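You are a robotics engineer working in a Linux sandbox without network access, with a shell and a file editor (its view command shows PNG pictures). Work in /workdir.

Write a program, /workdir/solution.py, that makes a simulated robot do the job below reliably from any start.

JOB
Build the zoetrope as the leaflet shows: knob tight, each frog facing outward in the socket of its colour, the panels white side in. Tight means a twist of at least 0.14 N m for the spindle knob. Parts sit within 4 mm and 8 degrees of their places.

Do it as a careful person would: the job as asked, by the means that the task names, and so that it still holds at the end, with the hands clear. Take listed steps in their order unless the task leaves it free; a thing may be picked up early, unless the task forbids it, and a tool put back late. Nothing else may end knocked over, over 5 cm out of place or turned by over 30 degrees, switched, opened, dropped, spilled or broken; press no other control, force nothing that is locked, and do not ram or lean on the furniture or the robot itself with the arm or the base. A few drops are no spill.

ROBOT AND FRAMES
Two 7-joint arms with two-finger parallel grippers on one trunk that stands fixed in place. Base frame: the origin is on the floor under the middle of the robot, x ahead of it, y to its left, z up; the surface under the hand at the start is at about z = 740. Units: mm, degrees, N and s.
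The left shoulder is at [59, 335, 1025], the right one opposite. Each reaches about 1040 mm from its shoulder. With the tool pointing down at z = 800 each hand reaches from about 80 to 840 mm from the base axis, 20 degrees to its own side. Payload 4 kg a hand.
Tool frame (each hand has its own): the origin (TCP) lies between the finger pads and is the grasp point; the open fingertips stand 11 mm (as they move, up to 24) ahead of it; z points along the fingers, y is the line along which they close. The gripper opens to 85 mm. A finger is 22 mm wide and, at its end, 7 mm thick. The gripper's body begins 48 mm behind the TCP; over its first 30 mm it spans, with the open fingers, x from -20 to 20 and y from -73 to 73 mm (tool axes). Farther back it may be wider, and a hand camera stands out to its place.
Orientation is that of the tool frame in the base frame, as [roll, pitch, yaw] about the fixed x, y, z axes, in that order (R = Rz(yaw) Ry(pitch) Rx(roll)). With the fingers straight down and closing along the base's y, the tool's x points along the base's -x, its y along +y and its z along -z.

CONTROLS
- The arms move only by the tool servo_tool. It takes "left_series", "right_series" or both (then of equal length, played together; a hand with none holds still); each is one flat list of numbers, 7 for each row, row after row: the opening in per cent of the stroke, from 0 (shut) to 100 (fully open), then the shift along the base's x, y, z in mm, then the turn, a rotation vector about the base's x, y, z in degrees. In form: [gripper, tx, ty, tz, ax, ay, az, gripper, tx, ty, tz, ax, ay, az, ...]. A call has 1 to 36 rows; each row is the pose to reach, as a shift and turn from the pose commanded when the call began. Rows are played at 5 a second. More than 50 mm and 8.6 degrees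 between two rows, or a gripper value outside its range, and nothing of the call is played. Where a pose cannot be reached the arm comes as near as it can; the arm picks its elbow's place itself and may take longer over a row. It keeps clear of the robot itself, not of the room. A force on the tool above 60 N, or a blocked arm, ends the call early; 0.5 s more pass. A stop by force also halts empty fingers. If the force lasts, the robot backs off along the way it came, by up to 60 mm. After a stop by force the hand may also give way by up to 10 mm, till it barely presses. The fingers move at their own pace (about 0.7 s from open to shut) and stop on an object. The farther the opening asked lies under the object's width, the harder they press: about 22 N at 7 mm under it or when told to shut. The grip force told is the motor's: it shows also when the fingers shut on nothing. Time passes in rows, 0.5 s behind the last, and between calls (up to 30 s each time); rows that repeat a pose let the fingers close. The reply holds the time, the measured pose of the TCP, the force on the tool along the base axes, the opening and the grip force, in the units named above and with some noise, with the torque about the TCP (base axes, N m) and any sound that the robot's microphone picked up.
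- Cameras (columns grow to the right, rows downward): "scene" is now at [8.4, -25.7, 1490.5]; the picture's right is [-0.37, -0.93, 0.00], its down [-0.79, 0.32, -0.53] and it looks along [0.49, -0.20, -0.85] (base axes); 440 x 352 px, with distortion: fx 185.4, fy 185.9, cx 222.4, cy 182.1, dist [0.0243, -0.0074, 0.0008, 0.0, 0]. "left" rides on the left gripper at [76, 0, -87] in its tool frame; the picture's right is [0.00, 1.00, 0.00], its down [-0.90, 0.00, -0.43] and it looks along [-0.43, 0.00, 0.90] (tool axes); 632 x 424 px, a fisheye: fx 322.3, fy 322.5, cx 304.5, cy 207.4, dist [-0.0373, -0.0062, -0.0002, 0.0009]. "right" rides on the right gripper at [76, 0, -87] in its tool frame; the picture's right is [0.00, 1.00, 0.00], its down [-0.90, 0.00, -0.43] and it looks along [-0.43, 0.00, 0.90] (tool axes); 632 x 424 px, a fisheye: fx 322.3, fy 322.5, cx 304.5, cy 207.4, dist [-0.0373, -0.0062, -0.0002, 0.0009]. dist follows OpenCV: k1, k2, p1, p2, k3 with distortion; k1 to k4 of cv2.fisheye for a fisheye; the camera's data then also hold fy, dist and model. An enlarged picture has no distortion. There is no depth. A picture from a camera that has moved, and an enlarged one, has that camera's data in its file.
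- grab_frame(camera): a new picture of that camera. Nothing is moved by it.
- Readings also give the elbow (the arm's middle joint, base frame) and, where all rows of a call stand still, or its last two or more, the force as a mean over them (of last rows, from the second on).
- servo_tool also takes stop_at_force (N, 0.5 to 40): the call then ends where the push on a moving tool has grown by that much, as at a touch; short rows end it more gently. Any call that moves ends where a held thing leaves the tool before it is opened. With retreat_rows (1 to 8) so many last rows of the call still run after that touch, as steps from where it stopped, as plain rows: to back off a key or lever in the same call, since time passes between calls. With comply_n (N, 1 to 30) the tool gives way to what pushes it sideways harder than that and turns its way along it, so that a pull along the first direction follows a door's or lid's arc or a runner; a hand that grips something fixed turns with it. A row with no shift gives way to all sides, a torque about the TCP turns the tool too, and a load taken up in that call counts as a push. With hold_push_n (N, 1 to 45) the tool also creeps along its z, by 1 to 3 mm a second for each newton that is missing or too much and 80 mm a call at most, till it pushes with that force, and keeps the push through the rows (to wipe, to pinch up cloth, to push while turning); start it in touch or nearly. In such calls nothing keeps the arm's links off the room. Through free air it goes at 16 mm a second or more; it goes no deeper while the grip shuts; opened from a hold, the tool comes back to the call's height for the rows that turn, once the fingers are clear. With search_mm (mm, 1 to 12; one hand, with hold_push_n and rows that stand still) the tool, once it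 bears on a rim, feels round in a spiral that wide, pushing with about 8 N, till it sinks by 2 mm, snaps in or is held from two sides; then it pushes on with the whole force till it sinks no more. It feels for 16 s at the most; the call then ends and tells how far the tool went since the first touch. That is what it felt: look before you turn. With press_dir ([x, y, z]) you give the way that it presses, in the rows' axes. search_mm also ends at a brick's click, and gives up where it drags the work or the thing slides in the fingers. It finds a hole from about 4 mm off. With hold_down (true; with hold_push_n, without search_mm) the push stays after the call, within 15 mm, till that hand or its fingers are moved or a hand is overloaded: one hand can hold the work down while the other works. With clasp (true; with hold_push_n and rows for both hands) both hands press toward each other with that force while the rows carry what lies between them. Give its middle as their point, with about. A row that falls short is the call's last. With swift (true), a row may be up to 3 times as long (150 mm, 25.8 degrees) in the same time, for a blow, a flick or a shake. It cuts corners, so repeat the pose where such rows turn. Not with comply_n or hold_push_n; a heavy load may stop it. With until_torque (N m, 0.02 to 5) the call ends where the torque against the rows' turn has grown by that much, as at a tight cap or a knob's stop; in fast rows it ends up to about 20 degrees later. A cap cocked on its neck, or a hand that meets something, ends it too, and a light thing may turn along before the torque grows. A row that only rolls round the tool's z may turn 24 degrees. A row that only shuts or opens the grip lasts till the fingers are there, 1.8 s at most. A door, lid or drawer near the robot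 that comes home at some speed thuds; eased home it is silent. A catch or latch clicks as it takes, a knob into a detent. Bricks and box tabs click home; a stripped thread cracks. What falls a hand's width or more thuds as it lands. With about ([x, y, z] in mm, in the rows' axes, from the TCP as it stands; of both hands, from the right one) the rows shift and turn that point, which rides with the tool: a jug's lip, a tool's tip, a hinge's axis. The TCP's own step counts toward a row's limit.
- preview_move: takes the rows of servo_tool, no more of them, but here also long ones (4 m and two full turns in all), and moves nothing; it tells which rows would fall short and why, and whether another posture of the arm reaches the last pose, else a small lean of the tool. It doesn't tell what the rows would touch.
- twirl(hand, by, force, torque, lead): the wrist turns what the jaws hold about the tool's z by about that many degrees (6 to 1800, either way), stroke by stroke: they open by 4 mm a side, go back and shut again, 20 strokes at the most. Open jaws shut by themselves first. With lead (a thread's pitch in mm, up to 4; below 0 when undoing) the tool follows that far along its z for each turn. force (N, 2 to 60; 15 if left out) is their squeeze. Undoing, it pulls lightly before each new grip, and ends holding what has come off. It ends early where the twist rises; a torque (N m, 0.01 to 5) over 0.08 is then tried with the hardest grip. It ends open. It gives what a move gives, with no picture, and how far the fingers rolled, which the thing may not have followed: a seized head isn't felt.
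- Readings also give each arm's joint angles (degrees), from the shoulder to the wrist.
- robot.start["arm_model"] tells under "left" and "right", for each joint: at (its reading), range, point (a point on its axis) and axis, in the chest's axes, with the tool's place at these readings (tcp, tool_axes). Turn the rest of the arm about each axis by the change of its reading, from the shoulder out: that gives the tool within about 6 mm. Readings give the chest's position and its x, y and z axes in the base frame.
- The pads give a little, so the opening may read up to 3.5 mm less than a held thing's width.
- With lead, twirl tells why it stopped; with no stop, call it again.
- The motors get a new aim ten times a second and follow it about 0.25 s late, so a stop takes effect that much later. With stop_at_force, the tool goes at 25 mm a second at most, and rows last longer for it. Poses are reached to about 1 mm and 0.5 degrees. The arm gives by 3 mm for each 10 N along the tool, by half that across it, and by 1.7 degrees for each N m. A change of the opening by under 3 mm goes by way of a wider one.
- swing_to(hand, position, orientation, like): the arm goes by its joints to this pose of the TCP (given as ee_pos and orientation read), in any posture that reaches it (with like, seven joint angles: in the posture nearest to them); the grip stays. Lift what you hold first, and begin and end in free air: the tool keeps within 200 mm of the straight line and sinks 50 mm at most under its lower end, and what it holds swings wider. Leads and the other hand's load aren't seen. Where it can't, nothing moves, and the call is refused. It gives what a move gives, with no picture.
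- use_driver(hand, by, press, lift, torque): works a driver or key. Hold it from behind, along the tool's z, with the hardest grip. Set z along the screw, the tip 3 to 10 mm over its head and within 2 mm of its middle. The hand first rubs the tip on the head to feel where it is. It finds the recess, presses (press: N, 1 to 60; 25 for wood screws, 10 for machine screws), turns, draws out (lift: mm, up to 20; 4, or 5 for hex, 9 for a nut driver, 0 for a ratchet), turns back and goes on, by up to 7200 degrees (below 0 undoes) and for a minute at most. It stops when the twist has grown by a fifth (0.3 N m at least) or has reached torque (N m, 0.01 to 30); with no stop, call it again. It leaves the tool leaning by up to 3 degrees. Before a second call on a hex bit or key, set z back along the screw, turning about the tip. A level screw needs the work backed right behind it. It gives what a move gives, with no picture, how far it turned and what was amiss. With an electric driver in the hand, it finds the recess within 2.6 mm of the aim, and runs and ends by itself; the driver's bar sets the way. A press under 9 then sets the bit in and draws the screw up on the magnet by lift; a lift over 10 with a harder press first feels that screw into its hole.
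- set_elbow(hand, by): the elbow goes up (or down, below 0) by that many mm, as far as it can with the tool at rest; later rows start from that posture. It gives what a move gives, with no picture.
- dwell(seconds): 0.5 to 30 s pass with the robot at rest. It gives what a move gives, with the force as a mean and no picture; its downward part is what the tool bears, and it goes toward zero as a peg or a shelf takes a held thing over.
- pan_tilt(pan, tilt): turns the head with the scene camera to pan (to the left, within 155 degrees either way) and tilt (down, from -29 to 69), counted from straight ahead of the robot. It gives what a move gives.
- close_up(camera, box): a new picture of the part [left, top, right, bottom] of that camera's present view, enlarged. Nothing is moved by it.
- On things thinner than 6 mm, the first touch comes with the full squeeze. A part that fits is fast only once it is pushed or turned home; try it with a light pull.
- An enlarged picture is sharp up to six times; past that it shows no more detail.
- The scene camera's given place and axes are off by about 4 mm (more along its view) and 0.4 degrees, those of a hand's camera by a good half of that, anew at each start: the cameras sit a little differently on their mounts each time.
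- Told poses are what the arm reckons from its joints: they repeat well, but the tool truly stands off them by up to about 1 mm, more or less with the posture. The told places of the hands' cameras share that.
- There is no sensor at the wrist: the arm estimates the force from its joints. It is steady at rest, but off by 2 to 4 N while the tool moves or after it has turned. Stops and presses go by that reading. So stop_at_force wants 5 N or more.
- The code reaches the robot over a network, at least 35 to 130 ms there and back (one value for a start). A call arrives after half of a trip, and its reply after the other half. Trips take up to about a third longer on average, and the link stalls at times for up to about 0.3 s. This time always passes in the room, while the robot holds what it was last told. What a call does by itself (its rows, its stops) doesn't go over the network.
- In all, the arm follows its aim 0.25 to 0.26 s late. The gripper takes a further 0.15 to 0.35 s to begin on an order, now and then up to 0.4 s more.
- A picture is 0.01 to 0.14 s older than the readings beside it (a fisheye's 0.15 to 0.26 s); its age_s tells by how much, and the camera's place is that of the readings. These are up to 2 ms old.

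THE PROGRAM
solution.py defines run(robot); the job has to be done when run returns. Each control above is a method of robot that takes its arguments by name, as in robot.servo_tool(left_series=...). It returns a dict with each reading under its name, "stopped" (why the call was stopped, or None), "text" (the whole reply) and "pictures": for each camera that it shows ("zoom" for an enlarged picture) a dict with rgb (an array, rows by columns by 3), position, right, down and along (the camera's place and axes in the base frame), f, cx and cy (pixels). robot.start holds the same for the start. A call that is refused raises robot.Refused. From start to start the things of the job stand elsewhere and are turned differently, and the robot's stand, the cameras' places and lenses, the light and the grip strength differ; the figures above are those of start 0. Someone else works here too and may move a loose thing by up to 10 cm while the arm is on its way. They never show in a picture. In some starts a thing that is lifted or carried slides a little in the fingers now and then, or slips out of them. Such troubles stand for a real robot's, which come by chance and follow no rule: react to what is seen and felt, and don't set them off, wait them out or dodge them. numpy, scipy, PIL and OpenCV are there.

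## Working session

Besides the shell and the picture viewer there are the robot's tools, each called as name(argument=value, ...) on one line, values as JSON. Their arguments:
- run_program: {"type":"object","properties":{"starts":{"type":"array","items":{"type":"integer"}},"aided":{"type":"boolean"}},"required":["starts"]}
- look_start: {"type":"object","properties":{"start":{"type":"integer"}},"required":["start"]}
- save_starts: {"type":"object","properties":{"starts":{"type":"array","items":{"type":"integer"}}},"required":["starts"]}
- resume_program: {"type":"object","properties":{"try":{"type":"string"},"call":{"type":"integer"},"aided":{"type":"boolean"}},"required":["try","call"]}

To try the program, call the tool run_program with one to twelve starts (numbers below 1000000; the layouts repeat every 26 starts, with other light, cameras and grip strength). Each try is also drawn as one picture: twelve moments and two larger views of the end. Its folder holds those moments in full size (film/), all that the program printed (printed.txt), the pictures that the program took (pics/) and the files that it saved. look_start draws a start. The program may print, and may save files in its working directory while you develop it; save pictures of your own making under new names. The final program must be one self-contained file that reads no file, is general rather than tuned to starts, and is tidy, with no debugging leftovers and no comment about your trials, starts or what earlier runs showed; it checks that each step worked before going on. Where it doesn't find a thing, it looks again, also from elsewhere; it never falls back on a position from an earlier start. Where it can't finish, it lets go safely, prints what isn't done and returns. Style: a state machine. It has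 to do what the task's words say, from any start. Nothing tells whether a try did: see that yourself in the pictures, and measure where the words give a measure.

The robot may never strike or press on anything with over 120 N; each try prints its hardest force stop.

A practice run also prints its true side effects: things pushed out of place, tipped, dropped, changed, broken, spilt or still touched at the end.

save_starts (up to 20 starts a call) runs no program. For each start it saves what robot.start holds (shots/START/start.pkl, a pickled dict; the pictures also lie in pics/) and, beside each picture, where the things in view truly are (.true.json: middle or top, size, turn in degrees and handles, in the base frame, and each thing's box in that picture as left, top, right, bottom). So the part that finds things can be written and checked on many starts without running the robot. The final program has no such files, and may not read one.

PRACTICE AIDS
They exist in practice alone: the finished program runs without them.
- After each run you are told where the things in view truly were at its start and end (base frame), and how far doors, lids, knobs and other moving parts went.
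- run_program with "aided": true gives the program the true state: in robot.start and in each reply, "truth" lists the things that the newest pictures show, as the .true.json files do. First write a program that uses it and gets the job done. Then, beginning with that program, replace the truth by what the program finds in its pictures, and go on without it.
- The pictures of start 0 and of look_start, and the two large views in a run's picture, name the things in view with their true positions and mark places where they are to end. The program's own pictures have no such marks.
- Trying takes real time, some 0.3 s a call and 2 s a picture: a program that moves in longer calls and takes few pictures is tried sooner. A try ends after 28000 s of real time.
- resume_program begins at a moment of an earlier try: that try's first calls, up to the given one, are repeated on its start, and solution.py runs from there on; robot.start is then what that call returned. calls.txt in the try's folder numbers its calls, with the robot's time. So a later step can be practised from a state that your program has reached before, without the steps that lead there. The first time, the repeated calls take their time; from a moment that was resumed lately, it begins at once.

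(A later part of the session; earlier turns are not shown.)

run_program(starts=[126,127,128,129,130,131,132,133,134,135,136,137], aided=true)

```text
start 126: the program ran to its end; ended at 2088 s after 1097 calls; force stops 0; side effects: none; picture: runs/029_start126/film.png
truly, at the start (base frame, mm): zoetrope foot middle [553.0, -114.0, 781.0], turned -88.0 degrees; zoetrope platter middle [427.0, -450.0, 771.0], turned 115.0 degrees; hopping frog middle [341.0, 145.0, 761.0], turned -40.0 degrees; drum panel middle [372.0, 310.0, 801.0], turned -90.0 degrees; hopping frog middle [652.0, 28.0, 767.0], turned -167.0 degrees; drum panel middle [410.0, 310.0, 801.0], turned -90.0 degrees; hopping frog middle [727.0, 201.0, 773.0], turned 105.0 degrees; drum panel middle [448.0, 310.0, 801.0], turned -90.0 degrees; hopping frog middle [594.0, 100.0, 788.0], turned -35.0 degrees; drum panel middle [486.0, 310.0, 801.0], turned -90.0 degrees; hopping frog middle [403.0, 43.0, 779.0], turned -89.0 degrees; drum panel middle [524.0, 310.0, 801.0], turned -90.0 degrees; hopping frog middle [723.0, 337.0, 776.0], turned 91.0 degrees; drum panel middle [562.0, 310.0, 801.0], turned -90.0 degrees; hopping frog middle [327.0, 328.0, 770.0], turned -62.0 degrees; drum panel middle [600.0, 310.0, 801.0], turned -90.0 degrees
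truly, at the end (base frame, mm): zoetrope foot middle [553.0, -114.0, 781.0], turned -88.0 degrees; zoetrope platter middle [553.0, -114.0, 792.0], turned -18.0 degrees; hopping frog middle [532.0, -176.0, 799.0], turned -18.0 degrees; drum panel middle [506.0, -19.0, 828.0], turned -153.0 degrees; hopping frog middle [583.0, -173.0, 805.0], turned 26.0 degrees; drum panel middle [453.0, -80.0, 828.0], turned -108.0 degrees; hopping frog middle [617.0, -135.0, 811.0], turned 71.0 degrees; drum panel middle [459.0, -161.0, 828.0], turned -63.0 degrees; hopping frog middle [612.0, -84.0, 815.0], turned 117.0 degrees; drum panel middle [520.0, -214.0, 828.0], turned -18.0 degrees; hopping frog middle [574.0, -51.0, 817.0], turned 161.0 degrees; drum panel middle [654.0, -147.0, 828.0], turned 72.0 degrees; hopping frog middle [524.0, -55.0, 814.0], turned -154.0 degrees; drum panel middle [648.0, -66.0, 828.0], turned 117.0 degrees; hopping frog middle [492.0, -93.0, 808.0], turned -108.0 degrees; drum panel middle [587.0, -13.0, 828.0], turned 162.0 degrees
18 fitted carr:knob loca:knob carr:blue loca:teal carr:p7 carr:p2 take:p2 carr:p3

start 127: the program ran to its end; ended at 2144 s after 1165 calls; force stops 0; side effects: none; picture: runs/029_start127/film.png
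truly, at the start (base frame, mm): zoetrope foot middle [402.0, -151.0, 781.0], turned -1.0 degrees; zoetrope platter middle [437.0, -527.0, 771.0], turned -88.0 degrees; hopping frog middle [416.0, -5.0, 761.0], turned 175.0 degrees; drum panel middle [276.0, 275.0, 801.0], turned -90.0 degrees; hopping frog middle [255.0, 83.0, 778.0], turned 69.0 degrees; drum panel middle [314.0, 275.0, 801.0], turned -90.0 degrees; hopping frog middle [374.0, -57.0, 758.0], turned -105.0 degrees; drum panel middle [352.0, 275.0, 801.0], turned -90.0 degrees; hopping frog middle [612.0, 293.0, 777.0], turned -175.0 degrees; drum panel middle [390.0, 275.0, 801.0], turned -90.0 degrees; hopping frog middle [277.0, -130.0, 779.0], turned 70.0 degrees; drum panel middle [428.0, 275.0, 801.0], turned -90.0 degrees; hopping frog middle [616.0, 164.0, 776.0], turned -148.0 degrees; drum panel middle [466.0, 275.0, 801.0], turned -90.0 degrees; hopping frog middle [413.0, 348.0, 770.0], turned 151.0 degrees; drum panel middle [504.0, 275.0, 801.0], turned -90.0 degrees
truly, at the end (base frame, mm): zoetrope foot middle [411.0, -90.0, 781.0], turned -3.0 degrees; zoetrope platter middle [411.0, -89.0, 792.0], turned -82.0 degrees; hopping frog middle [345.0, -99.0, 799.0], turned -82.0 degrees; drum panel middle [347.0, -174.0, 828.0], turned -36.0 degrees; hopping frog middle [371.0, -143.0, 805.0], turned -37.0 degrees; drum panel middle [306.0, -105.0, 828.0], turned -82.0 degrees; hopping frog middle [420.0, -155.0, 811.0], turned 8.0 degrees; drum panel middle [426.0, -194.0, 828.0], turned 8.0 degrees; hopping frog middle [464.0, -129.0, 815.0], turned 53.0 degrees; drum panel middle [474.0, -4.0, 828.0], turned 143.0 degrees; hopping frog middle [476.0, -80.0, 817.0], turned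 98.0 degrees; drum panel middle [395.0, 16.0, 828.0], turned -172.0 degrees; hopping frog middle [450.0, -37.0, 814.0], turned 143.0 degrees; drum panel middle [515.0, -74.0, 828.0], turned 98.0 degrees; hopping frog middle [401.0, -25.0, 808.0], turned -172.0 degrees; drum panel middle [325.0, -26.0, 828.0], turned -127.0 degrees
18 fitted pick:yellow carr:knob loca:purple carr:purple carr:p1 carr:p6 carr:p8 loca:p8 loca:p8 pick:p8 insp: pick:p8 offe:p8 offe:p8 loca:p8 pick:p8

start 128: the program ran to its end; ended at 2867 s after 1449 calls; force stops 0; side effects: none; picture: runs/029_start128/film.png
truly, at the start (base frame, mm): zoetrope foot middle [515.0, -255.0, 781.0], turned -94.0 degrees; zoetrope platter middle [395.0, -567.0, 771.0], turned 120.0 degrees; hopping frog middle [548.0, -88.0, 761.0], turned -2.0 degrees; drum panel middle [322.0, 160.0, 801.0], turned -90.0 degrees; hopping frog middle [330.0, -223.0, 756.0], turned -169.0 degrees; drum panel middle [360.0, 160.0, 801.0], turned -90.0 degrees; hopping frog middle [661.0, 125.0, 773.0], turned -54.0 degrees; drum panel middle [398.0, 160.0, 801.0], turned -90.0 degrees; hopping frog middle [348.0, -301.0, 758.0], turned 0.0 degrees; drum panel middle [436.0, 160.0, 801.0], turned -90.0 degrees; hopping frog middle [327.0, -348.0, 752.0], turned -169.0 degrees; drum panel middle [474.0, 160.0, 801.0], turned -90.0 degrees; hopping frog middle [317.0, 256.0, 776.0], turned -98.0 degrees; drum panel middle [512.0, 160.0, 801.0], turned -90.0 degrees; hopping frog middle [334.0, -183.0, 753.0], turned 144.0 degrees; drum panel middle [550.0, 160.0, 801.0], turned -90.0 degrees
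truly, at the end (base frame, mm): zoetrope foot middle [514.0, -255.0, 781.0], turned -94.0 degrees; zoetrope platter middle [514.0, -255.0, 792.0], turned 97.0 degrees; hopping frog middle [580.0, -247.0, 799.0], turned 97.0 degrees; drum panel middle [450.0, -336.0, 828.0], turned -38.0 degrees; hopping frog middle [556.0, -202.0, 805.0], turned 142.0 degrees; drum panel middle [409.0, -267.0, 828.0], turned -83.0 degrees; hopping frog middle [506.0, -188.0, 811.0], turned -173.0 degrees; drum panel middle [580.0, -171.0, 828.0], turned 142.0 degrees; hopping frog middle [462.0, -214.0, 815.0], turned -128.0 degrees; drum panel middle [620.0, -242.0, 828.0], turned 97.0 degrees; hopping frog middle [449.0, -262.0, 817.0], turned -83.0 degrees; drum panel middle [502.0, -149.0, 828.0], turned -173.0 degrees; hopping frog middle [474.0, -306.0, 814.0], turned -39.0 degrees; drum panel middle [527.0, -360.0, 828.0], turned 7.0 degrees; hopping frog middle [522.0, -319.0, 808.0], turned 7.0 degrees; drum panel middle [598.0, -320.0, 828.0], turned 52.0 degrees
18 fitted carr:platter carr:platter loca:green pick:green carr:knob carr:knob carr:red carr:green carr:green loca:blue carr:p5 offe:p5 carr:p2 carr:p6

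start 129: the program ran to its end; ended at 3010 s after 1383 calls; force stops 0; side effects: zoe panel on the floor; zoe panel is still touched; picture: runs/029_start129/film.png
truly, at the start (base frame, mm): zoetrope foot middle [438.0, -50.0, 781.0], turned 8.0 degrees; zoetrope platter middle [554.0, -458.0, 771.0], turned -4.0 degrees; hopping frog middle [521.0, 141.0, 772.0], turned -13.0 degrees; drum panel middle [372.0, 360.0, 801.0], turned -90.0 degrees; hopping frog middle [379.0, 440.0, 767.0], turned -6.0 degrees; drum panel middle [410.0, 360.0, 801.0], turned -90.0 degrees; hopping frog middle [330.0, 120.0, 773.0], turned 25.0 degrees; drum panel middle [448.0, 360.0, 801.0], turned -90.0 degrees; hopping frog middle [690.0, 280.0, 777.0], turned 75.0 degrees; drum panel middle [486.0, 360.0, 801.0], turned -90.0 degrees; hopping frog middle [629.0, -67.0, 779.0], turned 31.0 degrees; drum panel middle [524.0, 360.0, 801.0], turned -90.0 degrees; hopping frog middle [525.0, 221.0, 787.0], turned 25.0 degrees; drum panel middle [562.0, 360.0, 801.0], turned -90.0 degrees; hopping frog middle [583.0, 102.0, 770.0], turned -137.0 degrees; drum panel middle [600.0, 360.0, 801.0], turned -90.0 degrees
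truly, at the end (base frame, mm): zoetrope foot middle [437.0, -50.0, 781.0], turned 8.0 degrees; zoetrope platter middle [437.0, -50.0, 792.0], turned 8.0 degrees; hopping frog middle [447.0, -115.0, 799.0], turned 8.0 degrees; drum panel middle [372.0, 360.0, 801.0], turned -90.0 degrees; hopping frog middle [491.0, -90.0, 805.0], turned 53.0 degrees; drum panel middle [541.0, -50.0, 981.0], turned 180.0 degrees; hopping frog middle [503.0, -40.0, 811.0], turned 98.0 degrees; drum panel middle [260.0, -194.0, 2.0], turned 128.0 degrees; hopping frog middle [477.0, 3.0, 815.0], turned 143.0 degrees; drum panel middle [352.0, 13.0, 828.0], turned -127.0 degrees; hopping frog middle [428.0, 15.0, 817.0], turned -172.0 degrees; drum panel middle [422.0, 55.0, 828.0], turned -172.0 degrees; hopping frog middle [385.0, -11.0, 814.0], turned -127.0 degrees; drum panel middle [500.0, 35.0, 828.0], turned 143.0 degrees; hopping frog middle [373.0, -59.0, 808.0], turned -82.0 degrees; drum panel middle [542.0, -34.0, 828.0], turned 98.0 degrees
15 fitted carr:platter carr:platter carr:red carr:p4 carr:p3 loca:p3 loca:p3 loca:p3 loca:p3 loca:p3 carr:p2 take:p2 take:p2 set_:p2 offe:p2 offe:p2 TIMEOUT

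start 130: the program ran to its end; ended at 3051 s after 1517 calls; force stops 0; side effects: zoe panel on the floor; picture: runs/029_start130/film.png
truly, at the start (base frame, mm): zoetrope foot middle [458.0, -252.0, 781.0], turned 45.0 degrees; zoetrope platter middle [600.0, -624.0, 771.0], turned -88.0 degrees; hopping frog middle [621.0, -84.0, 761.0], turned -121.0 degrees; drum panel middle [372.0, 160.0, 801.0], turned -90.0 degrees; hopping frog middle [725.0, 40.0, 767.0], turned 9.0 degrees; drum panel middle [410.0, 160.0, 801.0], turned -90.0 degrees; hopping frog middle [586.0, 240.0, 773.0], turned 55.0 degrees; drum panel middle [448.0, 160.0, 801.0], turned -90.0 degrees; hopping frog middle [607.0, 8.0, 788.0], turned -109.0 degrees; drum panel middle [486.0, 160.0, 801.0], turned -90.0 degrees; hopping frog middle [387.0, -92.0, 779.0], turned 103.0 degrees; drum panel middle [524.0, 160.0, 801.0], turned -90.0 degrees; hopping frog middle [468.0, 254.0, 776.0], turned -22.0 degrees; drum panel middle [562.0, 160.0, 801.0], turned -90.0 degrees; hopping frog middle [674.0, 119.0, 770.0], turned -30.0 degrees; drum panel middle [600.0, 160.0, 801.0], turned -90.0 degrees
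truly, at the end (base frame, mm): zoetrope foot middle [458.0, -253.0, 781.0], turned 45.0 degrees; zoetrope platter middle [458.0, -253.0, 792.0], turned -75.0 degrees; hopping frog middle [394.0, -270.0, 799.0], turned -75.0 degrees; drum panel middle [550.0, -306.0, 828.0], turned 60.0 degrees; hopping frog middle [425.0, -310.0, 805.0], turned -30.0 degrees; drum panel middle [485.0, -356.0, 828.0], turned 15.0 degrees; hopping frog middle [475.0, -317.0, 811.0], turned 15.0 degrees; drum panel middle [228.0, -313.0, 2.0], turned 29.0 degrees; hopping frog middle [515.0, -286.0, 815.0], turned 59.0 degrees; drum panel middle [356.0, -280.0, 828.0], turned -75.0 degrees; hopping frog middle [522.0, -236.0, 817.0], turned 106.0 degrees; drum panel middle [511.0, -161.0, 828.0], turned 150.0 degrees; hopping frog middle [494.0, -196.0, 814.0], turned 150.0 degrees; drum panel middle [473.0, -197.0, 826.0], turned -91.0 degrees; hopping frog middle [442.0, -190.0, 808.0], turned -165.0 degrees; drum panel middle [367.0, -199.0, 828.0], turned -120.0 degrees
14 fitted carr:platter loca:platter carr:blue carr:teal carr:p3 pick:p3 pick:p3 pick:p3 loca:p3 loca:p3 pick:p3 pick:p3 pick:p3 pick:p3 pick:p3 pick:p3 carr:p5 carr:p6 loca:p6 loca:p6 loca:blue pick:blue loca:blue loca:blue loca:blue loca:blue TIMEOUT

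start 131: the program ran to its end; ended at 3050 s after 1398 calls; force stops 0; side effects: none; picture: runs/029_start131/film.png
truly, at the start (base frame, mm): zoetrope foot middle [573.0, -94.0, 781.0], turned 103.0 degrees; zoetrope platter middle [581.0, -414.0, 771.0], turned -92.0 degrees; hopping frog middle [649.0, 67.0, 761.0], turned -148.0 degrees; drum panel middle [422.0, 310.0, 801.0], turned -90.0 degrees; hopping frog middle [415.0, -53.0, 767.0], turned -16.0 degrees; drum panel middle [460.0, 310.0, 801.0], turned -90.0 degrees; hopping frog middle [717.0, 166.0, 773.0], turned -94.0 degrees; drum panel middle [498.0, 310.0, 801.0], turned -90.0 degrees; hopping frog middle [413.0, 181.0, 788.0], turned 71.0 degrees; drum panel middle [536.0, 310.0, 801.0], turned -90.0 degrees; hopping frog middle [552.0, 62.0, 754.0], turned -105.0 degrees; drum panel middle [574.0, 310.0, 801.0], turned -90.0 degrees; hopping frog middle [722.0, 348.0, 776.0], turned 94.0 degrees; drum panel middle [612.0, 310.0, 801.0], turned -90.0 degrees; hopping frog middle [494.0, 194.0, 781.0], turned -90.0 degrees; drum panel middle [650.0, 310.0, 801.0], turned -90.0 degrees
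truly, at the end (base frame, mm): zoetrope foot middle [573.0, -94.0, 781.0], turned 103.0 degrees; zoetrope platter middle [573.0, -94.0, 792.0], turned 161.0 degrees; hopping frog middle [595.0, -32.0, 799.0], turned 160.0 degrees; drum panel middle [136.0, -167.0, 48.0], turned -56.0 degrees; hopping frog middle [545.0, -34.0, 805.0], turned -154.0 degrees; drum panel middle [478.0, -139.0, 828.0], turned -64.0 degrees; hopping frog middle [511.0, -72.0, 811.0], turned -109.0 degrees; drum panel middle [474.0, -58.0, 828.0], turned -109.0 degrees; hopping frog middle [514.0, -123.0, 815.0], turned -64.0 degrees; drum panel middle [619.0, -189.0, 828.0], turned 26.0 degrees; hopping frog middle [552.0, -156.0, 817.0], turned -19.0 degrees; drum panel middle [669.0, -48.0, 828.0], turned 116.0 degrees; hopping frog middle [601.0, -153.0, 814.0], turned 26.0 degrees; drum panel middle [528.0, 2.0, 828.0], turned -154.0 degrees; hopping frog middle [635.0, -115.0, 808.0], turned 71.0 degrees; drum panel middle [674.0, -129.0, 828.0], turned 71.0 degrees
17 fitted carr:knob carr:blue offe:teal offe:teal offe:teal loca:teal carr:p6 pick:p6 carr:p1 loca:p1 loca:p1 loca:p1 loca:p1 loca:p1 rele:p3 carr:p2 take:p2 TIMEOUT

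start 132: the program ran to its end; ended at 2111 s after 1141 calls; force stops 0; side effects: none; picture: runs/029_start132/film.png
truly, at the start (base frame, mm): zoetrope foot middle [436.0, -139.0, 781.0], turned -178.0 degrees; zoetrope platter middle [462.0, -534.0, 771.0], turned -1.0 degrees; hopping frog middle [531.0, 8.0, 761.0], turned 48.0 degrees; drum panel middle [272.0, 260.0, 801.0], turned -90.0 degrees; hopping frog middle [227.0, 127.0, 767.0], turned 59.0 degrees; drum panel middle [310.0, 260.0, 801.0], turned -90.0 degrees; hopping frog middle [634.0, 198.0, 773.0], turned -116.0 degrees; drum panel middle [348.0, 260.0, 801.0], turned -90.0 degrees; hopping frog middle [412.0, 46.0, 788.0], turned -138.0 degrees; drum panel middle [386.0, 260.0, 801.0], turned -90.0 degrees; hopping frog middle [380.0, 354.0, 779.0], turned 1.0 degrees; drum panel middle [424.0, 260.0, 801.0], turned -90.0 degrees; hopping frog middle [390.0, 176.0, 787.0], turned -86.0 degrees; drum panel middle [462.0, 260.0, 801.0], turned -90.0 degrees; hopping frog middle [546.0, 90.0, 781.0], turned -147.0 degrees; drum panel middle [500.0, 260.0, 801.0], turned -90.0 degrees
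truly, at the end (base frame, mm): zoetrope foot middle [433.0, -139.0, 781.0], turned -178.0 degrees; zoetrope platter middle [433.0, -139.0, 792.0], turned -2.0 degrees; hopping frog middle [431.0, -205.0, 799.0], turned -2.0 degrees; drum panel middle [505.0, -217.0, 828.0], turned 43.0 degrees; hopping frog middle [478.0, -188.0, 805.0], turned 43.0 degrees; drum panel middle [539.0, -144.0, 828.0], turned 87.0 degrees; hopping frog middle [500.0, -142.0, 811.0], turned 88.0 degrees; drum panel middle [511.0, -68.0, 828.0], turned 132.0 degrees; hopping frog middle [482.0, -95.0, 815.0], turned 133.0 degrees; drum panel middle [429.0, -245.0, 828.0], turned -2.0 degrees; hopping frog middle [436.0, -73.0, 817.0], turned 177.0 degrees; drum panel middle [355.0, -211.0, 828.0], turned -47.0 degrees; hopping frog middle [389.0, -91.0, 814.0], turned -137.0 degrees; drum panel middle [327.0, -135.0, 828.0], turned -92.0 degrees; hopping frog middle [368.0, -137.0, 808.0], turned -93.0 degrees; drum panel middle [361.0, -61.0, 828.0], turned -137.0 degrees
18 fitted carr:platter carr:knob carr:orange carr:purple loca:purple carr:p3 carr:p7 carr:p1

start 133: the program ran to its end; ended at 2243 s after 1170 calls; force stops 0; side effects: none; picture: runs/029_start133/film.png
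truly, at the start (base frame, mm): zoetrope foot middle [578.0, -166.0, 781.0], turned 17.0 degrees; zoetrope platter middle [629.0, -550.0, 771.0], turned -99.0 degrees; hopping frog middle [540.0, -5.0, 761.0], turned -4.0 degrees; drum panel middle [422.0, 260.0, 801.0], turned -90.0 degrees; hopping frog middle [736.0, 327.0, 767.0], turned 162.0 degrees; drum panel middle [460.0, 260.0, 801.0], turned -90.0 degrees; hopping frog middle [496.0, 334.0, 773.0], turned 120.0 degrees; drum panel middle [498.0, 260.0, 801.0], turned -90.0 degrees; hopping frog middle [622.0, 132.0, 788.0], turned 80.0 degrees; drum panel middle [536.0, 260.0, 801.0], turned -90.0 degrees; hopping frog middle [727.0, 220.0, 779.0], turned 122.0 degrees; drum panel middle [574.0, 260.0, 801.0], turned -90.0 degrees; hopping frog middle [369.0, 213.0, 776.0], turned -121.0 degrees; drum panel middle [612.0, 260.0, 801.0], turned -90.0 degrees; hopping frog middle [495.0, 67.0, 781.0], turned -153.0 degrees; drum panel middle [650.0, 260.0, 801.0], turned -90.0 degrees
truly, at the end (base frame, mm): zoetrope foot middle [578.0, -166.0, 781.0], turned 17.0 degrees; zoetrope platter middle [578.0, -166.0, 792.0], turned 177.0 degrees; hopping frog middle [581.0, -101.0, 799.0], turned 177.0 degrees; drum panel middle [649.0, -245.0, 828.0], turned 42.0 degrees; hopping frog middle [533.0, -117.0, 805.0], turned -138.0 degrees; drum panel middle [507.0, -88.0, 828.0], turned -138.0 degrees; hopping frog middle [511.0, -163.0, 811.0], turned -93.0 degrees; drum panel middle [684.0, -172.0, 828.0], turned 87.0 degrees; hopping frog middle [529.0, -211.0, 815.0], turned -47.0 degrees; drum panel middle [656.0, -95.0, 828.0], turned 132.0 degrees; hopping frog middle [575.0, -232.0, 817.0],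 turned -3.0 degrees; drum panel middle [472.0, -162.0, 828.0], turned -93.0 degrees; hopping frog middle [622.0, -215.0, 814.0], turned 42.0 degrees; drum panel middle [499.0, -238.0, 828.0], turned -48.0 degrees; hopping frog middle [643.0, -169.0, 808.0], turned 88.0 degrees; drum panel middle [573.0, -272.0, 828.0], turned -3.0 degrees
18 fitted carr:red loca:yellow carr:p5 carr:p6 loca:teal carr:p2 carr:p8 pick:p4 offe:p4 take:p4

start 134: the program ran to its end; ended at 2503 s after 1334 calls; force stops 0; side effects: none; picture: runs/029_start134/film.png
truly, at the start (base frame, mm): zoetrope foot middle [576.0, -28.0, 781.0], turned 98.0 degrees; zoetrope platter middle [592.0, -386.0, 771.0], turned 87.0 degrees; hopping frog middle [783.0, 363.0, 761.0], turned 27.0 degrees; drum panel middle [422.0, 360.0, 801.0], turned -90.0 degrees; hopping frog middle [570.0, 459.0, 767.0], turned -65.0 degrees; drum panel middle [460.0, 360.0, 801.0], turned -90.0 degrees; hopping frog middle [427.0, 5.0, 773.0], turned -10.0 degrees; drum panel middle [498.0, 360.0, 801.0], turned -90.0 degrees; hopping frog middle [561.0, 275.0, 788.0], turned 177.0 degrees; drum panel middle [536.0, 360.0, 801.0], turned -90.0 degrees; hopping frog middle [426.0, -133.0, 779.0], turned 131.0 degrees; drum panel middle [574.0, 360.0, 801.0], turned -90.0 degrees; hopping frog middle [385.0, 333.0, 776.0], turned 79.0 degrees; drum panel middle [612.0, 360.0, 801.0], turned -90.0 degrees; hopping frog middle [369.0, 124.0, 770.0], turned -161.0 degrees; drum panel middle [650.0, 360.0, 801.0], turned -90.0 degrees
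truly, at the end (base frame, mm): zoetrope foot middle [576.0, -28.0, 781.0], turned 98.0 degrees; zoetrope platter middle [576.0, -27.0, 792.0], turned -4.0 degrees; hopping frog middle [571.0, -93.0, 799.0], turned -4.0 degrees; drum panel middle [568.0, -133.0, 828.0], turned -4.0 degrees; hopping frog middle [619.0, -78.0, 805.0], turned 41.0 degrees; drum panel middle [495.0, -96.0, 828.0], turned -49.0 degrees; hopping frog middle [642.0, -32.0, 811.0], turned 86.0 degrees; drum panel middle [470.0, -19.0, 828.0], turned -94.0 degrees; hopping frog middle [626.0, 16.0, 815.0], turned 131.0 degrees; drum panel middle [645.0, -108.0, 828.0], turned 41.0 degrees; hopping frog middle [581.0, 38.0, 817.0], turned 176.0 degrees; drum panel middle [681.0, -35.0, 828.0], turned 86.0 degrees; hopping frog middle [544.0, 1.0, 791.0], turned 87.0 degrees; drum panel middle [507.0, 53.0, 828.0], turned -139.0 degrees; hopping frog middle [511.0, -22.0, 808.0], turned -94.0 degrees; drum panel middle [584.0, 78.0, 828.0], turned 176.0 degrees
17 fitted carr:knob loca:knob take:pink take:pink take:pink loca:blue carr:teal take:pink take:pink take:pink plan:blue plan:blue plan:blue plan:blue plan:blue plan:blue plan:blue plan:blue plan:blue carr:p6 pick:p6 carr:p3 carr:p2

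start 135: the program ran to its end; ended at 358 s after 227 calls; force stops 0; side effects: none; picture: runs/029_start135/film.png
truly, at the start (base frame, mm): zoetrope foot middle [506.0, -233.0, 781.0], turned -85.0 degrees; zoetrope platter middle [554.0, -658.0, 771.0], turned -20.0 degrees; hopping frog middle [548.0, -120.0, 757.0], turned -64.0 degrees; drum panel middle [322.0, 160.0, 801.0], turned -90.0 degrees; hopping frog middle [394.0, 238.0, 767.0], turned 40.0 degrees; drum panel middle [360.0, 160.0, 801.0], turned -90.0 degrees; hopping frog middle [646.0, 19.0, 773.0], turned -76.0 degrees; drum panel middle [398.0, 160.0, 801.0], turned -90.0 degrees; hopping frog middle [276.0, -179.0, 777.0], turned -72.0 degrees; drum panel middle [436.0, 160.0, 801.0], turned -90.0 degrees; hopping frog middle [285.0, 64.0, 779.0], turned -85.0 degrees; drum panel middle [474.0, 160.0, 801.0], turned -90.0 degrees; hopping frog middle [306.0, 251.0, 776.0], turned 111.0 degrees; drum panel middle [512.0, 160.0, 801.0], turned -90.0 degrees; hopping frog middle [356.0, -344.0, 770.0], turned 120.0 degrees; drum panel middle [550.0, 160.0, 801.0], turned -90.0 degrees
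truly, at the end (base frame, mm): zoetrope foot middle [506.0, -233.0, 781.0], turned -85.0 degrees; zoetrope platter middle [506.0, -233.0, 792.0], turned 36.0 degrees; hopping frog middle [533.0, 20.0, 768.0], turned -64.0 degrees; drum panel middle [322.0, 160.0, 801.0], turned -90.0 degrees; hopping frog middle [394.0, 238.0, 767.0], turned 40.0 degrees; drum panel middle [360.0, 160.0, 801.0], turned -90.0 degrees; hopping frog middle [646.0, 19.0, 773.0], turned -76.0 degrees; drum panel middle [398.0, 160.0, 801.0], turned -90.0 degrees; hopping frog middle [276.0, -179.0, 777.0], turned -72.0 degrees; drum panel middle [436.0, 160.0, 801.0], turned -90.0 degrees; hopping frog middle [285.0, 64.0, 779.0], turned -85.0 degrees; drum panel middle [474.0, 160.0, 801.0], turned -90.0 degrees; hopping frog middle [306.0, 251.0, 776.0], turned 111.0 degrees; drum panel middle [512.0, 160.0, 801.0], turned -90.0 degrees; hopping frog middle [356.0, -344.0, 770.0], turned 120.0 degrees; drum panel middle [550.0, 160.0, 801.0], turned -90.0 degrees
1 fitted carr:knob plan:knob plan:knob plan:knob plan:knob plan:knob plan:knob plan:knob plan:knob plan:knob plan:knob plan:knob

start 136: the program ran to its end; ended at 1889 s after 1001 calls; force stops 0; side effects: none; picture: runs/029_start136/film.png
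truly, at the start (base frame, mm): zoetrope foot middle [514.0, -35.0, 781.0], turned 150.0 degrees; zoetrope platter middle [592.0, -419.0, 771.0], turned 161.0 degrees; hopping frog middle [430.0, 177.0, 772.0], turned -47.0 degrees; drum panel middle [372.0, 360.0, 801.0], turned -90.0 degrees; hopping frog middle [650.0, 184.0, 778.0], turned -65.0 degrees; drum panel middle [410.0, 360.0, 801.0], turned -90.0 degrees; hopping frog middle [446.0, 125.0, 773.0], turned 88.0 degrees; drum panel middle [448.0, 360.0, 801.0], turned -90.0 degrees; hopping frog middle [325.0, 440.0, 777.0], turned 114.0 degrees; drum panel middle [486.0, 360.0, 801.0], turned -90.0 degrees; hopping frog middle [731.0, 312.0, 779.0], turned 40.0 degrees; drum panel middle [524.0, 360.0, 801.0], turned -90.0 degrees; hopping frog middle [506.0, 253.0, 787.0], turned -158.0 degrees; drum panel middle [562.0, 360.0, 801.0], turned -90.0 degrees; hopping frog middle [336.0, 30.0, 770.0], turned 37.0 degrees; drum panel middle [600.0, 360.0, 801.0], turned -90.0 degrees
truly, at the end (base frame, mm): zoetrope foot middle [514.0, -35.0, 781.0], turned 150.0 degrees; zoetrope platter middle [513.0, -35.0, 792.0], turned 160.0 degrees; hopping frog middle [536.0, 26.0, 799.0], turned 160.0 degrees; drum panel middle [613.0, -72.0, 828.0], turned 70.0 degrees; hopping frog middle [486.0, 25.0, 805.0], turned -155.0 degrees; drum panel middle [557.0, -131.0, 828.0], turned 25.0 degrees; hopping frog middle [451.0, -12.0, 811.0], turned -111.0 degrees; drum panel middle [610.0, 9.0, 828.0], turned 115.0 degrees; hopping frog middle [453.0, -63.0, 815.0], turned -65.0 degrees; drum panel middle [476.0, -134.0, 828.0], turned -20.0 degrees; hopping frog middle [490.0, -97.0, 817.0], turned -21.0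 degrees; drum panel middle [550.0, 64.0, 828.0], turned 160.0 degrees; hopping frog middle [541.0, -94.0, 814.0], turned 24.0 degrees; drum panel middle [417.0, -79.0, 828.0], turned -65.0 degrees; hopping frog middle [574.0, -58.0, 808.0], turned 70.0 degrees; drum panel middle [469.0, 61.0, 828.0], turned -155.0 degrees
18 fitted carr:yellow loca:yellow carr:p6 take:p6 carr:p4 take:p4 take:p4 loca:p4 carr:p2

start 137: the program ran to its end; ended at 2308 s after 1236 calls; force stops 0; side effects: none; picture: runs/029_start137/film.png
truly, at the start (base frame, mm): zoetrope foot middle [462.0, -122.0, 781.0], turned -93.0 degrees; zoetrope platter middle [371.0, -534.0, 771.0], turned 24.0 degrees; hopping frog middle [633.0, 129.0, 761.0], turned -109.0 degrees; drum panel middle [272.0, 248.0, 801.0], turned -88.0 degrees; hopping frog middle [450.0, 47.0, 778.0], turned 12.0 degrees; drum panel middle [309.0, 250.0, 801.0], turned -88.0 degrees; hopping frog middle [507.0, 21.0, 773.0], turned -120.0 degrees; drum panel middle [347.0, 251.0, 801.0], turned -88.0 degrees; hopping frog middle [240.0, 95.0, 777.0], turned 70.0 degrees; drum panel middle [385.0, 252.0, 801.0], turned -88.0 degrees; hopping frog middle [623.0, 302.0, 779.0], turned 171.0 degrees; drum panel middle [423.0, 254.0, 801.0], turned -88.0 degrees; hopping frog middle [296.0, -56.0, 776.0], turned 104.0 degrees; drum panel middle [461.0, 255.0, 801.0], turned -88.0 degrees; hopping frog middle [239.0, -86.0, 770.0], turned -142.0 degrees; drum panel middle [499.0, 256.0, 801.0], turned -88.0 degrees
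truly, at the end (base frame, mm): zoetrope foot middle [462.0, -122.0, 781.0], turned -93.0 degrees; zoetrope platter middle [462.0, -122.0, 792.0], turned 53.0 degrees; hopping frog middle [515.0, -161.0, 799.0], turned 53.0 degrees; drum panel middle [567.0, -106.0, 828.0], turned 98.0 degrees; hopping frog middle [528.0, -112.0, 805.0], turned 98.0 degrees; drum panel middle [547.0, -185.0, 828.0], turned 53.0 degrees; hopping frog middle [502.0, -68.0, 811.0], turned 143.0 degrees; drum panel middle [525.0, -36.0, 828.0], turned 143.0 degrees; hopping frog middle [453.0, -56.0, 815.0], turned -171.0 degrees; drum panel middle [478.0, -228.0, 828.0], turned 8.0 degrees; hopping frog middle [410.0, -82.0, 817.0], turned -127.0 degrees; drum panel middle [447.0, -17.0, 828.0], turned -172.0 degrees; hopping frog middle [398.0, -131.0, 814.0], turned -82.0 degrees; drum panel middle [377.0, -58.0, 828.0], turned -127.0 degrees; hopping frog middle [423.0, -174.0, 808.0], turned -37.0 degrees; drum panel middle [359.0, -137.0, 828.0], turned -82.0 degrees
18 fitted carr:teal carr:p3 loca:orange offe:orange carr:orange carr:orange carr:orange carr:orange rele:p2 rele:p2 carr:p5 carr:p6 carr:p4
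```

```bash
cd /workdir; for s in 129 130 131 134 135; do echo "--- $s"; grep -n "^!!" runs/029_start$s/trace.txt | cut -c1-110 | awk '{k=$0; sub(/^[0-9]+:/,"",k); if(k!=p) print; p=k}' | head -30; done
```

```text
--- 129
76:!! test drop platter [515.1 -320.5 886.8] y-95.2 t179.6
77:!! carry: dropped
122:!! carry: the right arm stopped in row 7 (right hand): the held thing left the tool; the commanded pose is
270:!! test drop red frog [463.2 -57.6 882.2] y94.3 t179.7
271:!! carry: dropped
910:!! test drop panel 4 [334.0 21.8 954.0] y54.8 t179.7
911:!! carry: dropped
1034:!! test drop panel 3 [312.5 -74.6 953.8] y-79.8 t179.9
1035:!! carry: dropped
1155:!! locate: the panel 3 is not where it was
1482:!! carry: the left arm stopped in row 14 (left hand): the held thing left the tool; the commanded pose is
1540:!! take_over: the panel 2 is not where it was
1564:!! set_aside: the left arm stopped in row 7 (left hand): the held thing left the tool; the commanded pose
1639:!! offer: the panel 2 was not made out in the hand
1684:!! Not done: panel 1, panel 2, panel 3.
--- 130
69:!! test drop platter [470.6 -287.3 886.5] y-65.8 t179.9
70:!! carry: dropped
96:!! locate: the platter is not where it was
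572:!! carry: the left arm stopped in row 8 (left hand): the held thing left the tool; the commanded pose is n
694:!! test drop teal frog [447.2 -316.9 914.9] y-99.2 t179.7
695:!! carry: dropped
879:!! test drop panel 3 [359.6 -216.5 973.9] y-97.6 t179.9
880:!! carry: dropped
966:!! pick: the panel 3 is not where it was
1027:!! locate: the panel 3 is not where it was
1066:!! pick: the panel 3 is not where it was
1313:!! test drop panel 5 [552.6 -17.8 953.3] y-62.7 t179.9
1314:!! carry: dropped
1548:!! test drop panel 6 [481.4 -235.8 978.3] y-45.2 t169.0
1549:!! carry: dropped
1626:!! locate: the panel 6 is not where it was
1741:!! locate: the blue frog is not where it was
1794:!! pick: the right arm fell short by 4 mm and 1 degrees
1894:!! locate: the blue frog is not where it was
2055:!! Not done: blue frog, panel 1, panel 3, panel 6.
--- 131
104:!! test drop knob [537.0 -144.7 880.2] y-20.2 t179.9
105:!! carry: dropped
519:!! test drop blue frog [652.6 84.9 916.5] y32.6 t179.4
520:!! carry: dropped
714:!! offer: the right arm finds no way
758:!! locate: the teal frog is not where it was
959:!! test drop panel 6 [607.8 294.8 940.2] y-92.0 t179.7
960:!! carry: dropped
1013:!! pick: the panel 6 is not where it was
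1227:!! test drop panel 1 [316.4 -285.1 1040.6] y-58.5 t175.9
1228:!! carry: dropped
1322:!! locate: the panel 1 is not where it was
1540:!! release: the panel 3 is not seen in its seat
1594:!! test drop panel 2 [499.1 -105.0 1014.3] y-66.9 t179.7
1595:!! carry: dropped
1648:!! take_over: the panel 2 is not where it was
1783:!! Not done: panel 1.
--- 134
126:!! test drop knob [576.2 -28.0 879.7] y-20.0 t179.5
127:!! carry: dropped
201:!! locate: the knob is not where it was
553:!! take_over: the right arm fell short by 24 mm and 7 degrees
572:!! take_over: the pink frog is not where it was
626:!! locate: the blue frog is not where it was
720:!! test drop teal frog [585.4 -54.6 935.3] y140.4 t179.9
721:!! carry: dropped
850:!! take_over: the right arm fell short by 23 mm and 7 degrees
869:!! take_over: the pink frog is not where it was
974:!! plan: there is no way to take the blue frog
1289:!! test drop panel 6 [480.7 -109.7 996.5] y-48.9 t179.9
1290:!! carry: dropped
1342:!! pick: the fingers shut to 70 mm, which is not the panel 6
1544:!! test drop panel 3 [574.5 275.5 955.7] y43.5 t169.6
1545:!! carry: dropped
1705:!! test drop panel 2 [479.2 -108.8 954.1] y-49.8 t179.8
1706:!! carry: dropped
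1890:!! Not done: blue frog.
--- 135
156:!! test drop knob [501.9 -214.6 879.7] y-19.7 t179.9
157:!! carry: dropped
184:!! plan: there is no way to take the knob
329:!! Not done: knob, red frog, orange frog, yellow frog, green frog, teal frog, blue frog, purple frog, pink
```

```bash
cd /workdir; sed -n 1212,1228p runs/029_start131/trace.txt | cut -c1-260; echo; sed -n 540,575p runs/029_start134/trace.txt | cut -c1-220
```

```text
== 181 PICK panel 1 right t1697.4 w2849 [420.8 310.6 751.2] y0.2 t0.5 m0.91 c6.6 st2 spin0.0
  #876 t1703.7 servo r [270.0,-550.3,1110.7] [-179.8,-0.2,-45.0] F[1.8,0.2,2.3] T-0.05 w12.8 q[-77,0,-29,95,0,85,2]  
  #878 t1709.5 servo r [421.8,298.2,902.7] [179.5,12.3,-89.8] F[2.7,-0.5,-0.4] T-0.06 w12.8 q[-109,-66,-115,37,-65,87,-126]  
  #879 t1711.2 servo r [421.7,298.3,903.0] [179.5,12.4,-89.8] F[2.5,-0.4,0.1] T-0.07 w19.9 q[-109,-66,-115,37,-65,87,-126]  
  #880 pic right
    refit m0.90 d[-1.3 -0.  -0. ] r[ 0.1 -0.2 -0.1] tip [-1.6 -0.3 -0. ]
  #881 t1712.6 servo r [421.5,300.7,888.7] [179.5,12.3,-89.8] F[2.8,-1.4,1.9] T0.06 w19.9 q[-109,-67,-116,38,-66,85,-126]  
  #882 t1714.8 servo r [422.2,307.5,859.8] [179.5,12.3,-89.8] F[-0.5,1.0,-1.5] T-0.01 w19.9 q[-109,-69,-116,38,-67,83,-126] {'stop_at_force': 8} 
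  #883 t1716.0 servo r [421.5,309.3,854.2] [-179.9,12.7,-89.7] F[0.0,-1.2,-0.1] T0.02 w19.9 q[-108,-70,-116,40,-67,82,-125] {'stop_at_force': 8} 
  #884 t1717.8 servo r [421.7,309.4,855.1] [-179.9,12.7,-89.7] F[0.7,-0.8,-0.4] T-0.08 w4.0 q[-108,-69,-116,40,-67,82,-125]  
  #885 t1719.5 servo r [421.5,309.0,874.9] [-179.9,12.8,-89.7] F[-0.8,1.3,1.3] T-0.17 w4.0 q[-108,-68,-115,38,-67,84,-126] {'stop_at_force': 20} 
== 182 CARRY panel 1 right t1719.5 w2865 [421.1 312.2 751.2] y0.3 t0.5 m0.91 
  #886 t1724.6 servo r [333.6,-188.0,1014.1] [-177.8,4.6,-63.8] F[-0.3,0.8,1.9] T0.02 w4.0 q[-84,-18,-86,110,-24,72,-57]  
  #887 t1725.7 servo r [316.6,-284.9,1040.5] [-177.4,3.7,-58.8] F[-0.4,2.2,1.1] T0.14 w10.0 q[-70,-12,-60,112,-16,75,-43]  {'heard': 'thud,thud'}
  #888 t1727.5 servo r [316.4,-285.1,1040.6] [-177.7,3.4,-58.5] F[-0.5,1.6,2.2] T0.11 w0.0 q[-70,-12,-60,112,-15,75,-43]  
!! test drop panel 1 [316.4 -285.1 1040.6] y-58.5 t175.9
!! carry: dropped

  #429 t816.7 servo l [628.1,223.6,811.2] [179.8,2.0,-35.2] F[-1.1,-1.0,0.5] T0.11 w22.4 q[1,52,-18,72,17,60,12] {'stop_at_force': 8} 
  #430 t818.6 servo l [628.1,223.6,811.4] [179.8,2.0,-35.2] F[-1.4,-1.5,0.5] T0.0 w8.0 q[1,52,-18,72,17,60,12]  
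  #431 t820.2 servo l [627.7,223.6,831.5] [179.8,2.0,-35.2] F[0.6,2.0,-3.4] T-0.08 w8.0 q[1,50,-18,71,16,62,13] {'stop_at_force': 20} 
== 76 OFFER pink frog left t820.2 w1277 [627.0 224.5 795.7] y-35.4 t166.7 m0.96 
  #433 t826.5 servo l [541.7,115.0,904.7] [125.5,-65.0,-38.0] F[1.0,3.7,-5.4] T-0.42 w8.0 q[-42,81,-67,90,-10,48,87]  
  #435 t831.9 servo r [517.1,-41.6,937.3] [-124.8,-65.0,37.7] F[2.2,0.7,2.1] T0.08 w44.1 q[-4,52,-5,98,-74,77,128]  
  #436 pic right
  #438 t833.2 servo r [583.2,-41.3,914.0] [-125.6,-65.0,38.6] F[1.5,0.8,1.6] T-0.06 w44.1 q[-3,59,-4,83,-73,79,121]  
  #439 pic right
    refit m0.84 d[ 1.4 -0.6 -0.6] r[-0.4  0.3 -0.5] tip [ 1.3 -0.4 -0.4]
== 77 TAKE_OVER pink frog left t833.2 w1317 [541.3 99.9 900.1] y2.0 t89.5 m0.96 
  #441 t846.1 servo r [545.4,-0.0,965.0] [120.4,86.6,-148.1] F[4.0,0.2,3.2] T0.56 w44.1 q[0,57,-4,96,-88,85,-29]  
  #442 t848.4 servo r [545.6,-0.0,920.5] [110.6,69.6,-160.2] F[1.8,-8.4,45.1] T0.61 w44.1 q[1,58,-1,97,-88,81,-43]  
!! take_over: the right arm fell short by 24 mm and 7 degrees
== 78 RECOVER pink frog left t848.4 w1334 [541.3 99.9 900.1] y2.0 t89.5 m0.96 
  #443 t850.2 servo r [541.6,-45.7,904.7] [90.9,70.8,-178.3] F[2.8,0.6,2.7] T0.38 w44.1 q[-4,65,-2,95,-85,89,-38]  
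  #444 t851.3 servo r [545.7,-49.6,926.0] [110.4,69.4,-160.4] F[3.7,0.8,2.6] T0.58 w44.1 q[-3,57,0,97,-83,85,-44]  
  #445 t852.3 servo l [541.8,115.0,904.6] [126.2,-65.4,-38.6] F[-0.3,3.0,-4.1] T-0.34 w8.0 q[-42,81,-67,90,-10,48,87]  
== 79 OFFER pink frog left t852.3 w1339 [541.3 99.9 900.1] y2.0 t89.5 m0.96 
  #446 t856.6 servo r [269.7,-549.4,1110.5] [-179.9,0.1,-45.1] F[2.1,-0.6,-1.6] T-0.05 w44.1 q[-20,-2,25,96,0,85,0]  
  #448 t861.1 servo l [540.7,115.8,904.7] [126.4,-64.4,-39.6] F[-1.2,3.0,-3.3] T-0.16 w8.0 q[-42,80,-66,89,-10,50,86]  
  #450 t866.6 servo r [516.1,-41.7,936.5] [-124.0,-65.1,36.8] F[2.4,0.9,1.7] T0.07 w44.1 q[-9,53,-13,98,-71,72,127]  
  #451 pic right
  #453 t867.9 servo r [582.1,-40.6,913.0] [-125.0,-65.4,37.7] F[2.6,1.9,1.1] T0.13 w44.1 q[-8,60,-12,83,-69,74,120]  
  #454 pic right
    refit m0.89 d[-0.4  0.  -0.1] r[-0.   0.1  0.3] tip [-0.2  0.  -0.1]
== 80 TAKE_OVER pink frog left t867.9 w1379 [539.8 100.6 900.0] y-0.7 t90.1 m0.96 
  #456 t876.4 servo r [542.1,1.2,965.6] [106.4,86.0,-163.1] F[3.5,-0.8,3.4] T0.51 w44.1 q[-4,57,-10,97,-86,80,-29]  
  #457 t878.7 servo r [538.1,4.7,896.8] [89.8,69.7,179.8] F[2.9,0.1,4.2] T0.51 w44.1 q[-3,66,-9,96,-87,81,-37]  
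  #458 t880.1 servo r [538.1,4.6,896.7] [89.9,69.7,179.9] F[2.3,-0.2,4.3] T0.44 w44.1 q[-3,66,-9,96,-87,81,-37]  
  #459 pic right
    refit m0.00 d[-0.  0.  0.] r[0. 0. 0.] tip [0. 0. 0.]
!! take_over: the pink frog is not where it was
== 81 RECOVER pink frog left t880.1 w1396 [539.8 100.6 900.0] y-0.7 t90.1 m0.96 
  #460 t882.5 servo r [538.0,-45.4,896.6] [89.9,69.7,179.9] F[2.5,0.5,3.1] T0.48 w44.1 q[-8,66,-7,96,-83,85,-38]  
  #461 t883.5 servo l [540.7,115.7,904.7] [126.3,-64.5,-39.5] F[0.4,1.7,-4.9] T-0.27 w8.0 q[-42,80,-66,89,-10,50,86]  
```

```bash
cd /workdir; grep -n "^==" runs/029_start135/trace.txt | sed -n 15,28p | cut -c1-120; sed -n 600,975p runs/029_start134/trace.txt | grep "^==.*blue" | cut -c1-120; sed -n 879,1100p runs/029_start130/trace.txt | grep "^==\|refit" | cut -c1-120 | head -32; cat tools/pics.py
```

```text
105:== 14 CHOOSE platter right t147.8 w370 [505.5 -232.0 771.5] y-54.2 t0.0 m0.88 
106:== 15 LOCATE knob left t147.8 w370 [294.7 -248.4 739.6] y-0.0 t0.0 m0.77 
112:== 16 PLAN knob left t159.6 w385 [294.6 -249.3 739.6] y-0.0 t0.0 m0.78 
113:== 17 PICK knob left t159.6 w385 [294.6 -249.3 739.6] y-0.0 t0.0 m0.78 c32.9 stNone spin0.0
124:== 18 SET_ASIDE knob left t179.6 w397 [293.5 -248.2 739.6] y-0.0 t0.0 m0.78 
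132:== 19 CHOOSE knob left t196.6 w415 [454.2 -38.1 751.1] y0.2 t0.1 m0.78 
133:== 20 LOCATE knob right t196.6 w416 [454.2 -38.1 751.1] y0.2 t0.1 m0.78 
141:== 21 PLAN knob right t215.7 w435 [455.6 -38.3 750.6] y-0.0 t0.0 m0.65 
142:== 22 PICK knob right t215.7 w435 [455.6 -38.3 750.6] y-0.0 t0.0 m0.65 c3.3 stNone spin0.0
152:== 23 CARRY knob right t231.7 w447 [455.0 -38.3 750.6] y0.0 t0.0 m0.65 
158:== 24 RECOVER knob right t236.6 w451 [455.0 -38.3 750.6] y0.0 t0.0 m0.65 
160:== 25 SEARCH knob right t238.6 w452 None m0.00 
174:== 26 CHOOSE knob right t252.4 w476 [480.2 -154.0 791.0] y145.7 t81.7 m0.73 
175:== 27 LOCATE knob right t252.4 w477 [480.2 -154.0 791.0] y145.7 t81.7 m0.73 
== 89 LOCATE blue frog left t939.3 w1517 [525.9 -71.4 777.8] y-138.5 t0.0 m0.94 
== 90 RECOVER blue frog left t952.8 w1548 [526.1 -49.9 812.7] y66.8 t110.6 m0.94 
== 91 CHOOSE blue frog left t964.0 w1556 [526.1 -49.9 812.7] y66.8 t110.6 m0.94 
== 92 LOCATE blue frog left t964.0 w1561 [526.1 -49.9 812.7] y66.8 t110.6 m0.94 
== 93 PLAN blue frog left t968.7 w1591 [526.9 -50.1 814.9] y69.3 t112.2 m0.87 
== 94 PICK blue frog left t968.7 w1591 [526.9 -50.1 814.9] y69.3 t112.2 m0.87 c43.0 stNone spin0.0
== 95 OFFER blue frog left t991.2 w1614 [526.9 -50.0 814.7] y68.9 t111.9 m0.87 
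== 96 TAKE_OVER blue frog left t1009.3 w1648 [540.5 -2.0 899.6] y86.6 t70.8 m0.87 
== 97 CARRY blue frog right t1024.1 w1663 [540.8 -1.7 899.8] y88.3 t70.8 m0.87 
== 98 INSERT blue frog right t1039.2 w1683 [526.0 -71.1 803.0] y-138.6 t0.5 m0.87 c0.0 st5 spin0.0
== 99 RELEASE blue frog right t1044.9 w1692 [526.5 -71.0 778.1] y-138.5 t0.1 m0.87 
== 100 CHOOSE blue frog right t1050.5 w1701 [526.3 -72.1 778.1] y-138.9 t0.0 m0.87 
== 142 LOCATE blue frog left t1357.3 w2227 [556.0 -93.4 788.5] y13.7 t88.0 m0.97 
== 143 PLAN blue frog left t1368.7 w2248 [556.4 -94.1 796.8] y14.3 t95.2 m0.96 
== 144 RECOVER blue frog left t1368.7 w2257 [556.4 -94.1 796.8] y14.3 t95.2 m0.96 
== 128 RECOVER panel 3 right t1267.6 w1907 [447.2 160.2 751.1] y-0.1 t0.4 m0.76 
== 129 SEARCH panel 3 right t1269.4 w1909 None m0.00 
== 130 CHOOSE panel 3 right t1464.5 w2340 [404.3 -165.9 796.3] y-52.1 t0.6 m0.45 
== 131 LOCATE panel 3 right t1464.5 w2340 [404.3 -165.9 796.3] y-52.1 t0.6 m0.45 
    refit m0.96 d[-0.2 -0.   0.5] r[-0.   0.   0.1] tip [-0.2 -0.   0.5]
    refit m0.55 d[-3.6 -3.5  2.8] r[-0.8 -0.9 -1. ] tip [-2.1 -4.8  2.8]
    refit m0.50 d[-1.7 -0.1  0.2] r[ 1.3  0.3 -0.5] tip [-2.2  2.1  0.3]
    refit m0.44 d[-0.2 -0.1  0.1] r[-0.6 -0.9  0.6] tip [-1.8  0.9  0.1]
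    refit m0.44 d[-1.4  0.2  0.3] r[ 0.1 -1.9  3. ] tip [-4.4 -0.   0.3]
== 132 PLAN panel 3 right t1483.8 w2374 [402.2 -170.7 799.1] y126.9 t1.0 m0.55 
== 133 PICK panel 3 right t1483.8 w2374 [402.2 -170.7 799.1] y126.9 t1.0 m0.55 c0.6 st2 spin0.0
    refit m0.27 d[ 0.7 -3.3 -0. ] r[-0.3  0.  -0.6] tip [ 0.8 -2.9 -0. ]
    refit m0.36 d[ 2.6 -4.3  1.3] r[-7.7 19.7  1.3] tip [33.4  8.2 -5. ]
== 134 RECOVER panel 3 right t1494.8 w2385 [402.2 -170.7 799.1] y126.9 t1.0 m0.55 
== 135 CHOOSE panel 3 right t1497.3 w2387 [402.2 -170.7 799.1] y126.9 t1.0 m0.55 
== 136 LOCATE panel 3 right t1497.3 w2388 [402.2 -170.7 799.1] y126.9 t1.0 m0.55 
    refit m0.99 d[-0.1  0.2 -0.1] r[ 0. -0.  0.] tip [-0.1  0.2 -0.1]
    refit m0.52 d[ 0.4 -0.6  0.9] r[ 0.6  0.2 -0. ] tip [0.  0.3 0.9]
    refit m0.52 d[0.2 2.3 0.4] r[ 2.7 -0.   1. ] tip [0.2 6.6 0.4]
    refit m0.50 d[  2.7  -0.1 -16.4] r[-0.9 -0.5 -0.2] tip [  1.9   1.3 -16.4]
    refit m0.41 d[-1.1  0.9 -2.2] r[  2.9 -13.6   3.5] tip [-22.5  -4.3  -4.9]
== 137 PLAN panel 3 right t1500.7 w2403 [402.2 -170.4 800.0] y126.9 t0.3 m0.52 
== 138 PICK panel 3 right t1500.7 w2403 [402.2 -170.4 800.0] y126.9 t0.3 m0.52 c0.5 st2 spin0.0
    refit m0.26 d[ 2.8 -2.5  0. ] r[ 0.1  0.  -0.3] tip [ 2.8 -2.6  0. ]
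    refit m0.37 d[ 2.8 -1.4  6.8] r[  9.4 -19.    0.6] tip [-27.  -16.4   0.6]
== 139 RECOVER panel 3 right t1511.5 w2413 [402.2 -170.4 800.0] y126.9 t0.3 m0.52 
== 140 CHOOSE panel 3 right t1514.1 w2415 [402.2 -170.4 800.0] y126.9 t0.3 m0.52 
== 141 LOCATE panel 3 right t1514.1 w2416 [402.2 -170.4 800.0] y126.9 t0.3 m0.52 
    refit m0.99 d[ 0.1 -0.   0.1] r[ 0. -0. -0.] tip [ 0.1 -0.   0.1]
    refit m0.61 d[-0.4  0.1 -1.1] r[ 0.1 -0.7  0.1] tip [ 0.7  0.3 -1.1]
    refit m0.46 d[  2.5   0.1 -16.7] r[-0.5 -0.3  0.3] tip [  2.    0.9 -16.7]
    refit m0.40 d[ 5.3 -1.6 -2.5] r[ 0.3 -3.2  4.8] tip [ 0.1 -2.3 -2.7]
"""pics.py RUN START SNAP... : shows the raw pictures of some states (env S=scale, C=cols)"""
from replay import *
R=Rep(int(sys.argv[1]),int(sys.argv[2]));ims=[];lb=[]
for k in map(int,sys.argv[3:]):
    n,n2=R.snaps[k][1],(R.snaps[k+1][1] if k+1<len(R.snaps) else len(R.rec)-1)
    for i in range(n+1,n2+1):
        if R.rec[i][0]=='close_up': ims.append(R.full(i)['pictures']['zoom']['rgb']);lb.append('%d %s #%d'%(k,R.snaps[k][0],i))
sheet('a',ims,int(os.environ.get('C',4)),float(os.environ.get('S',.5)),lb)
```

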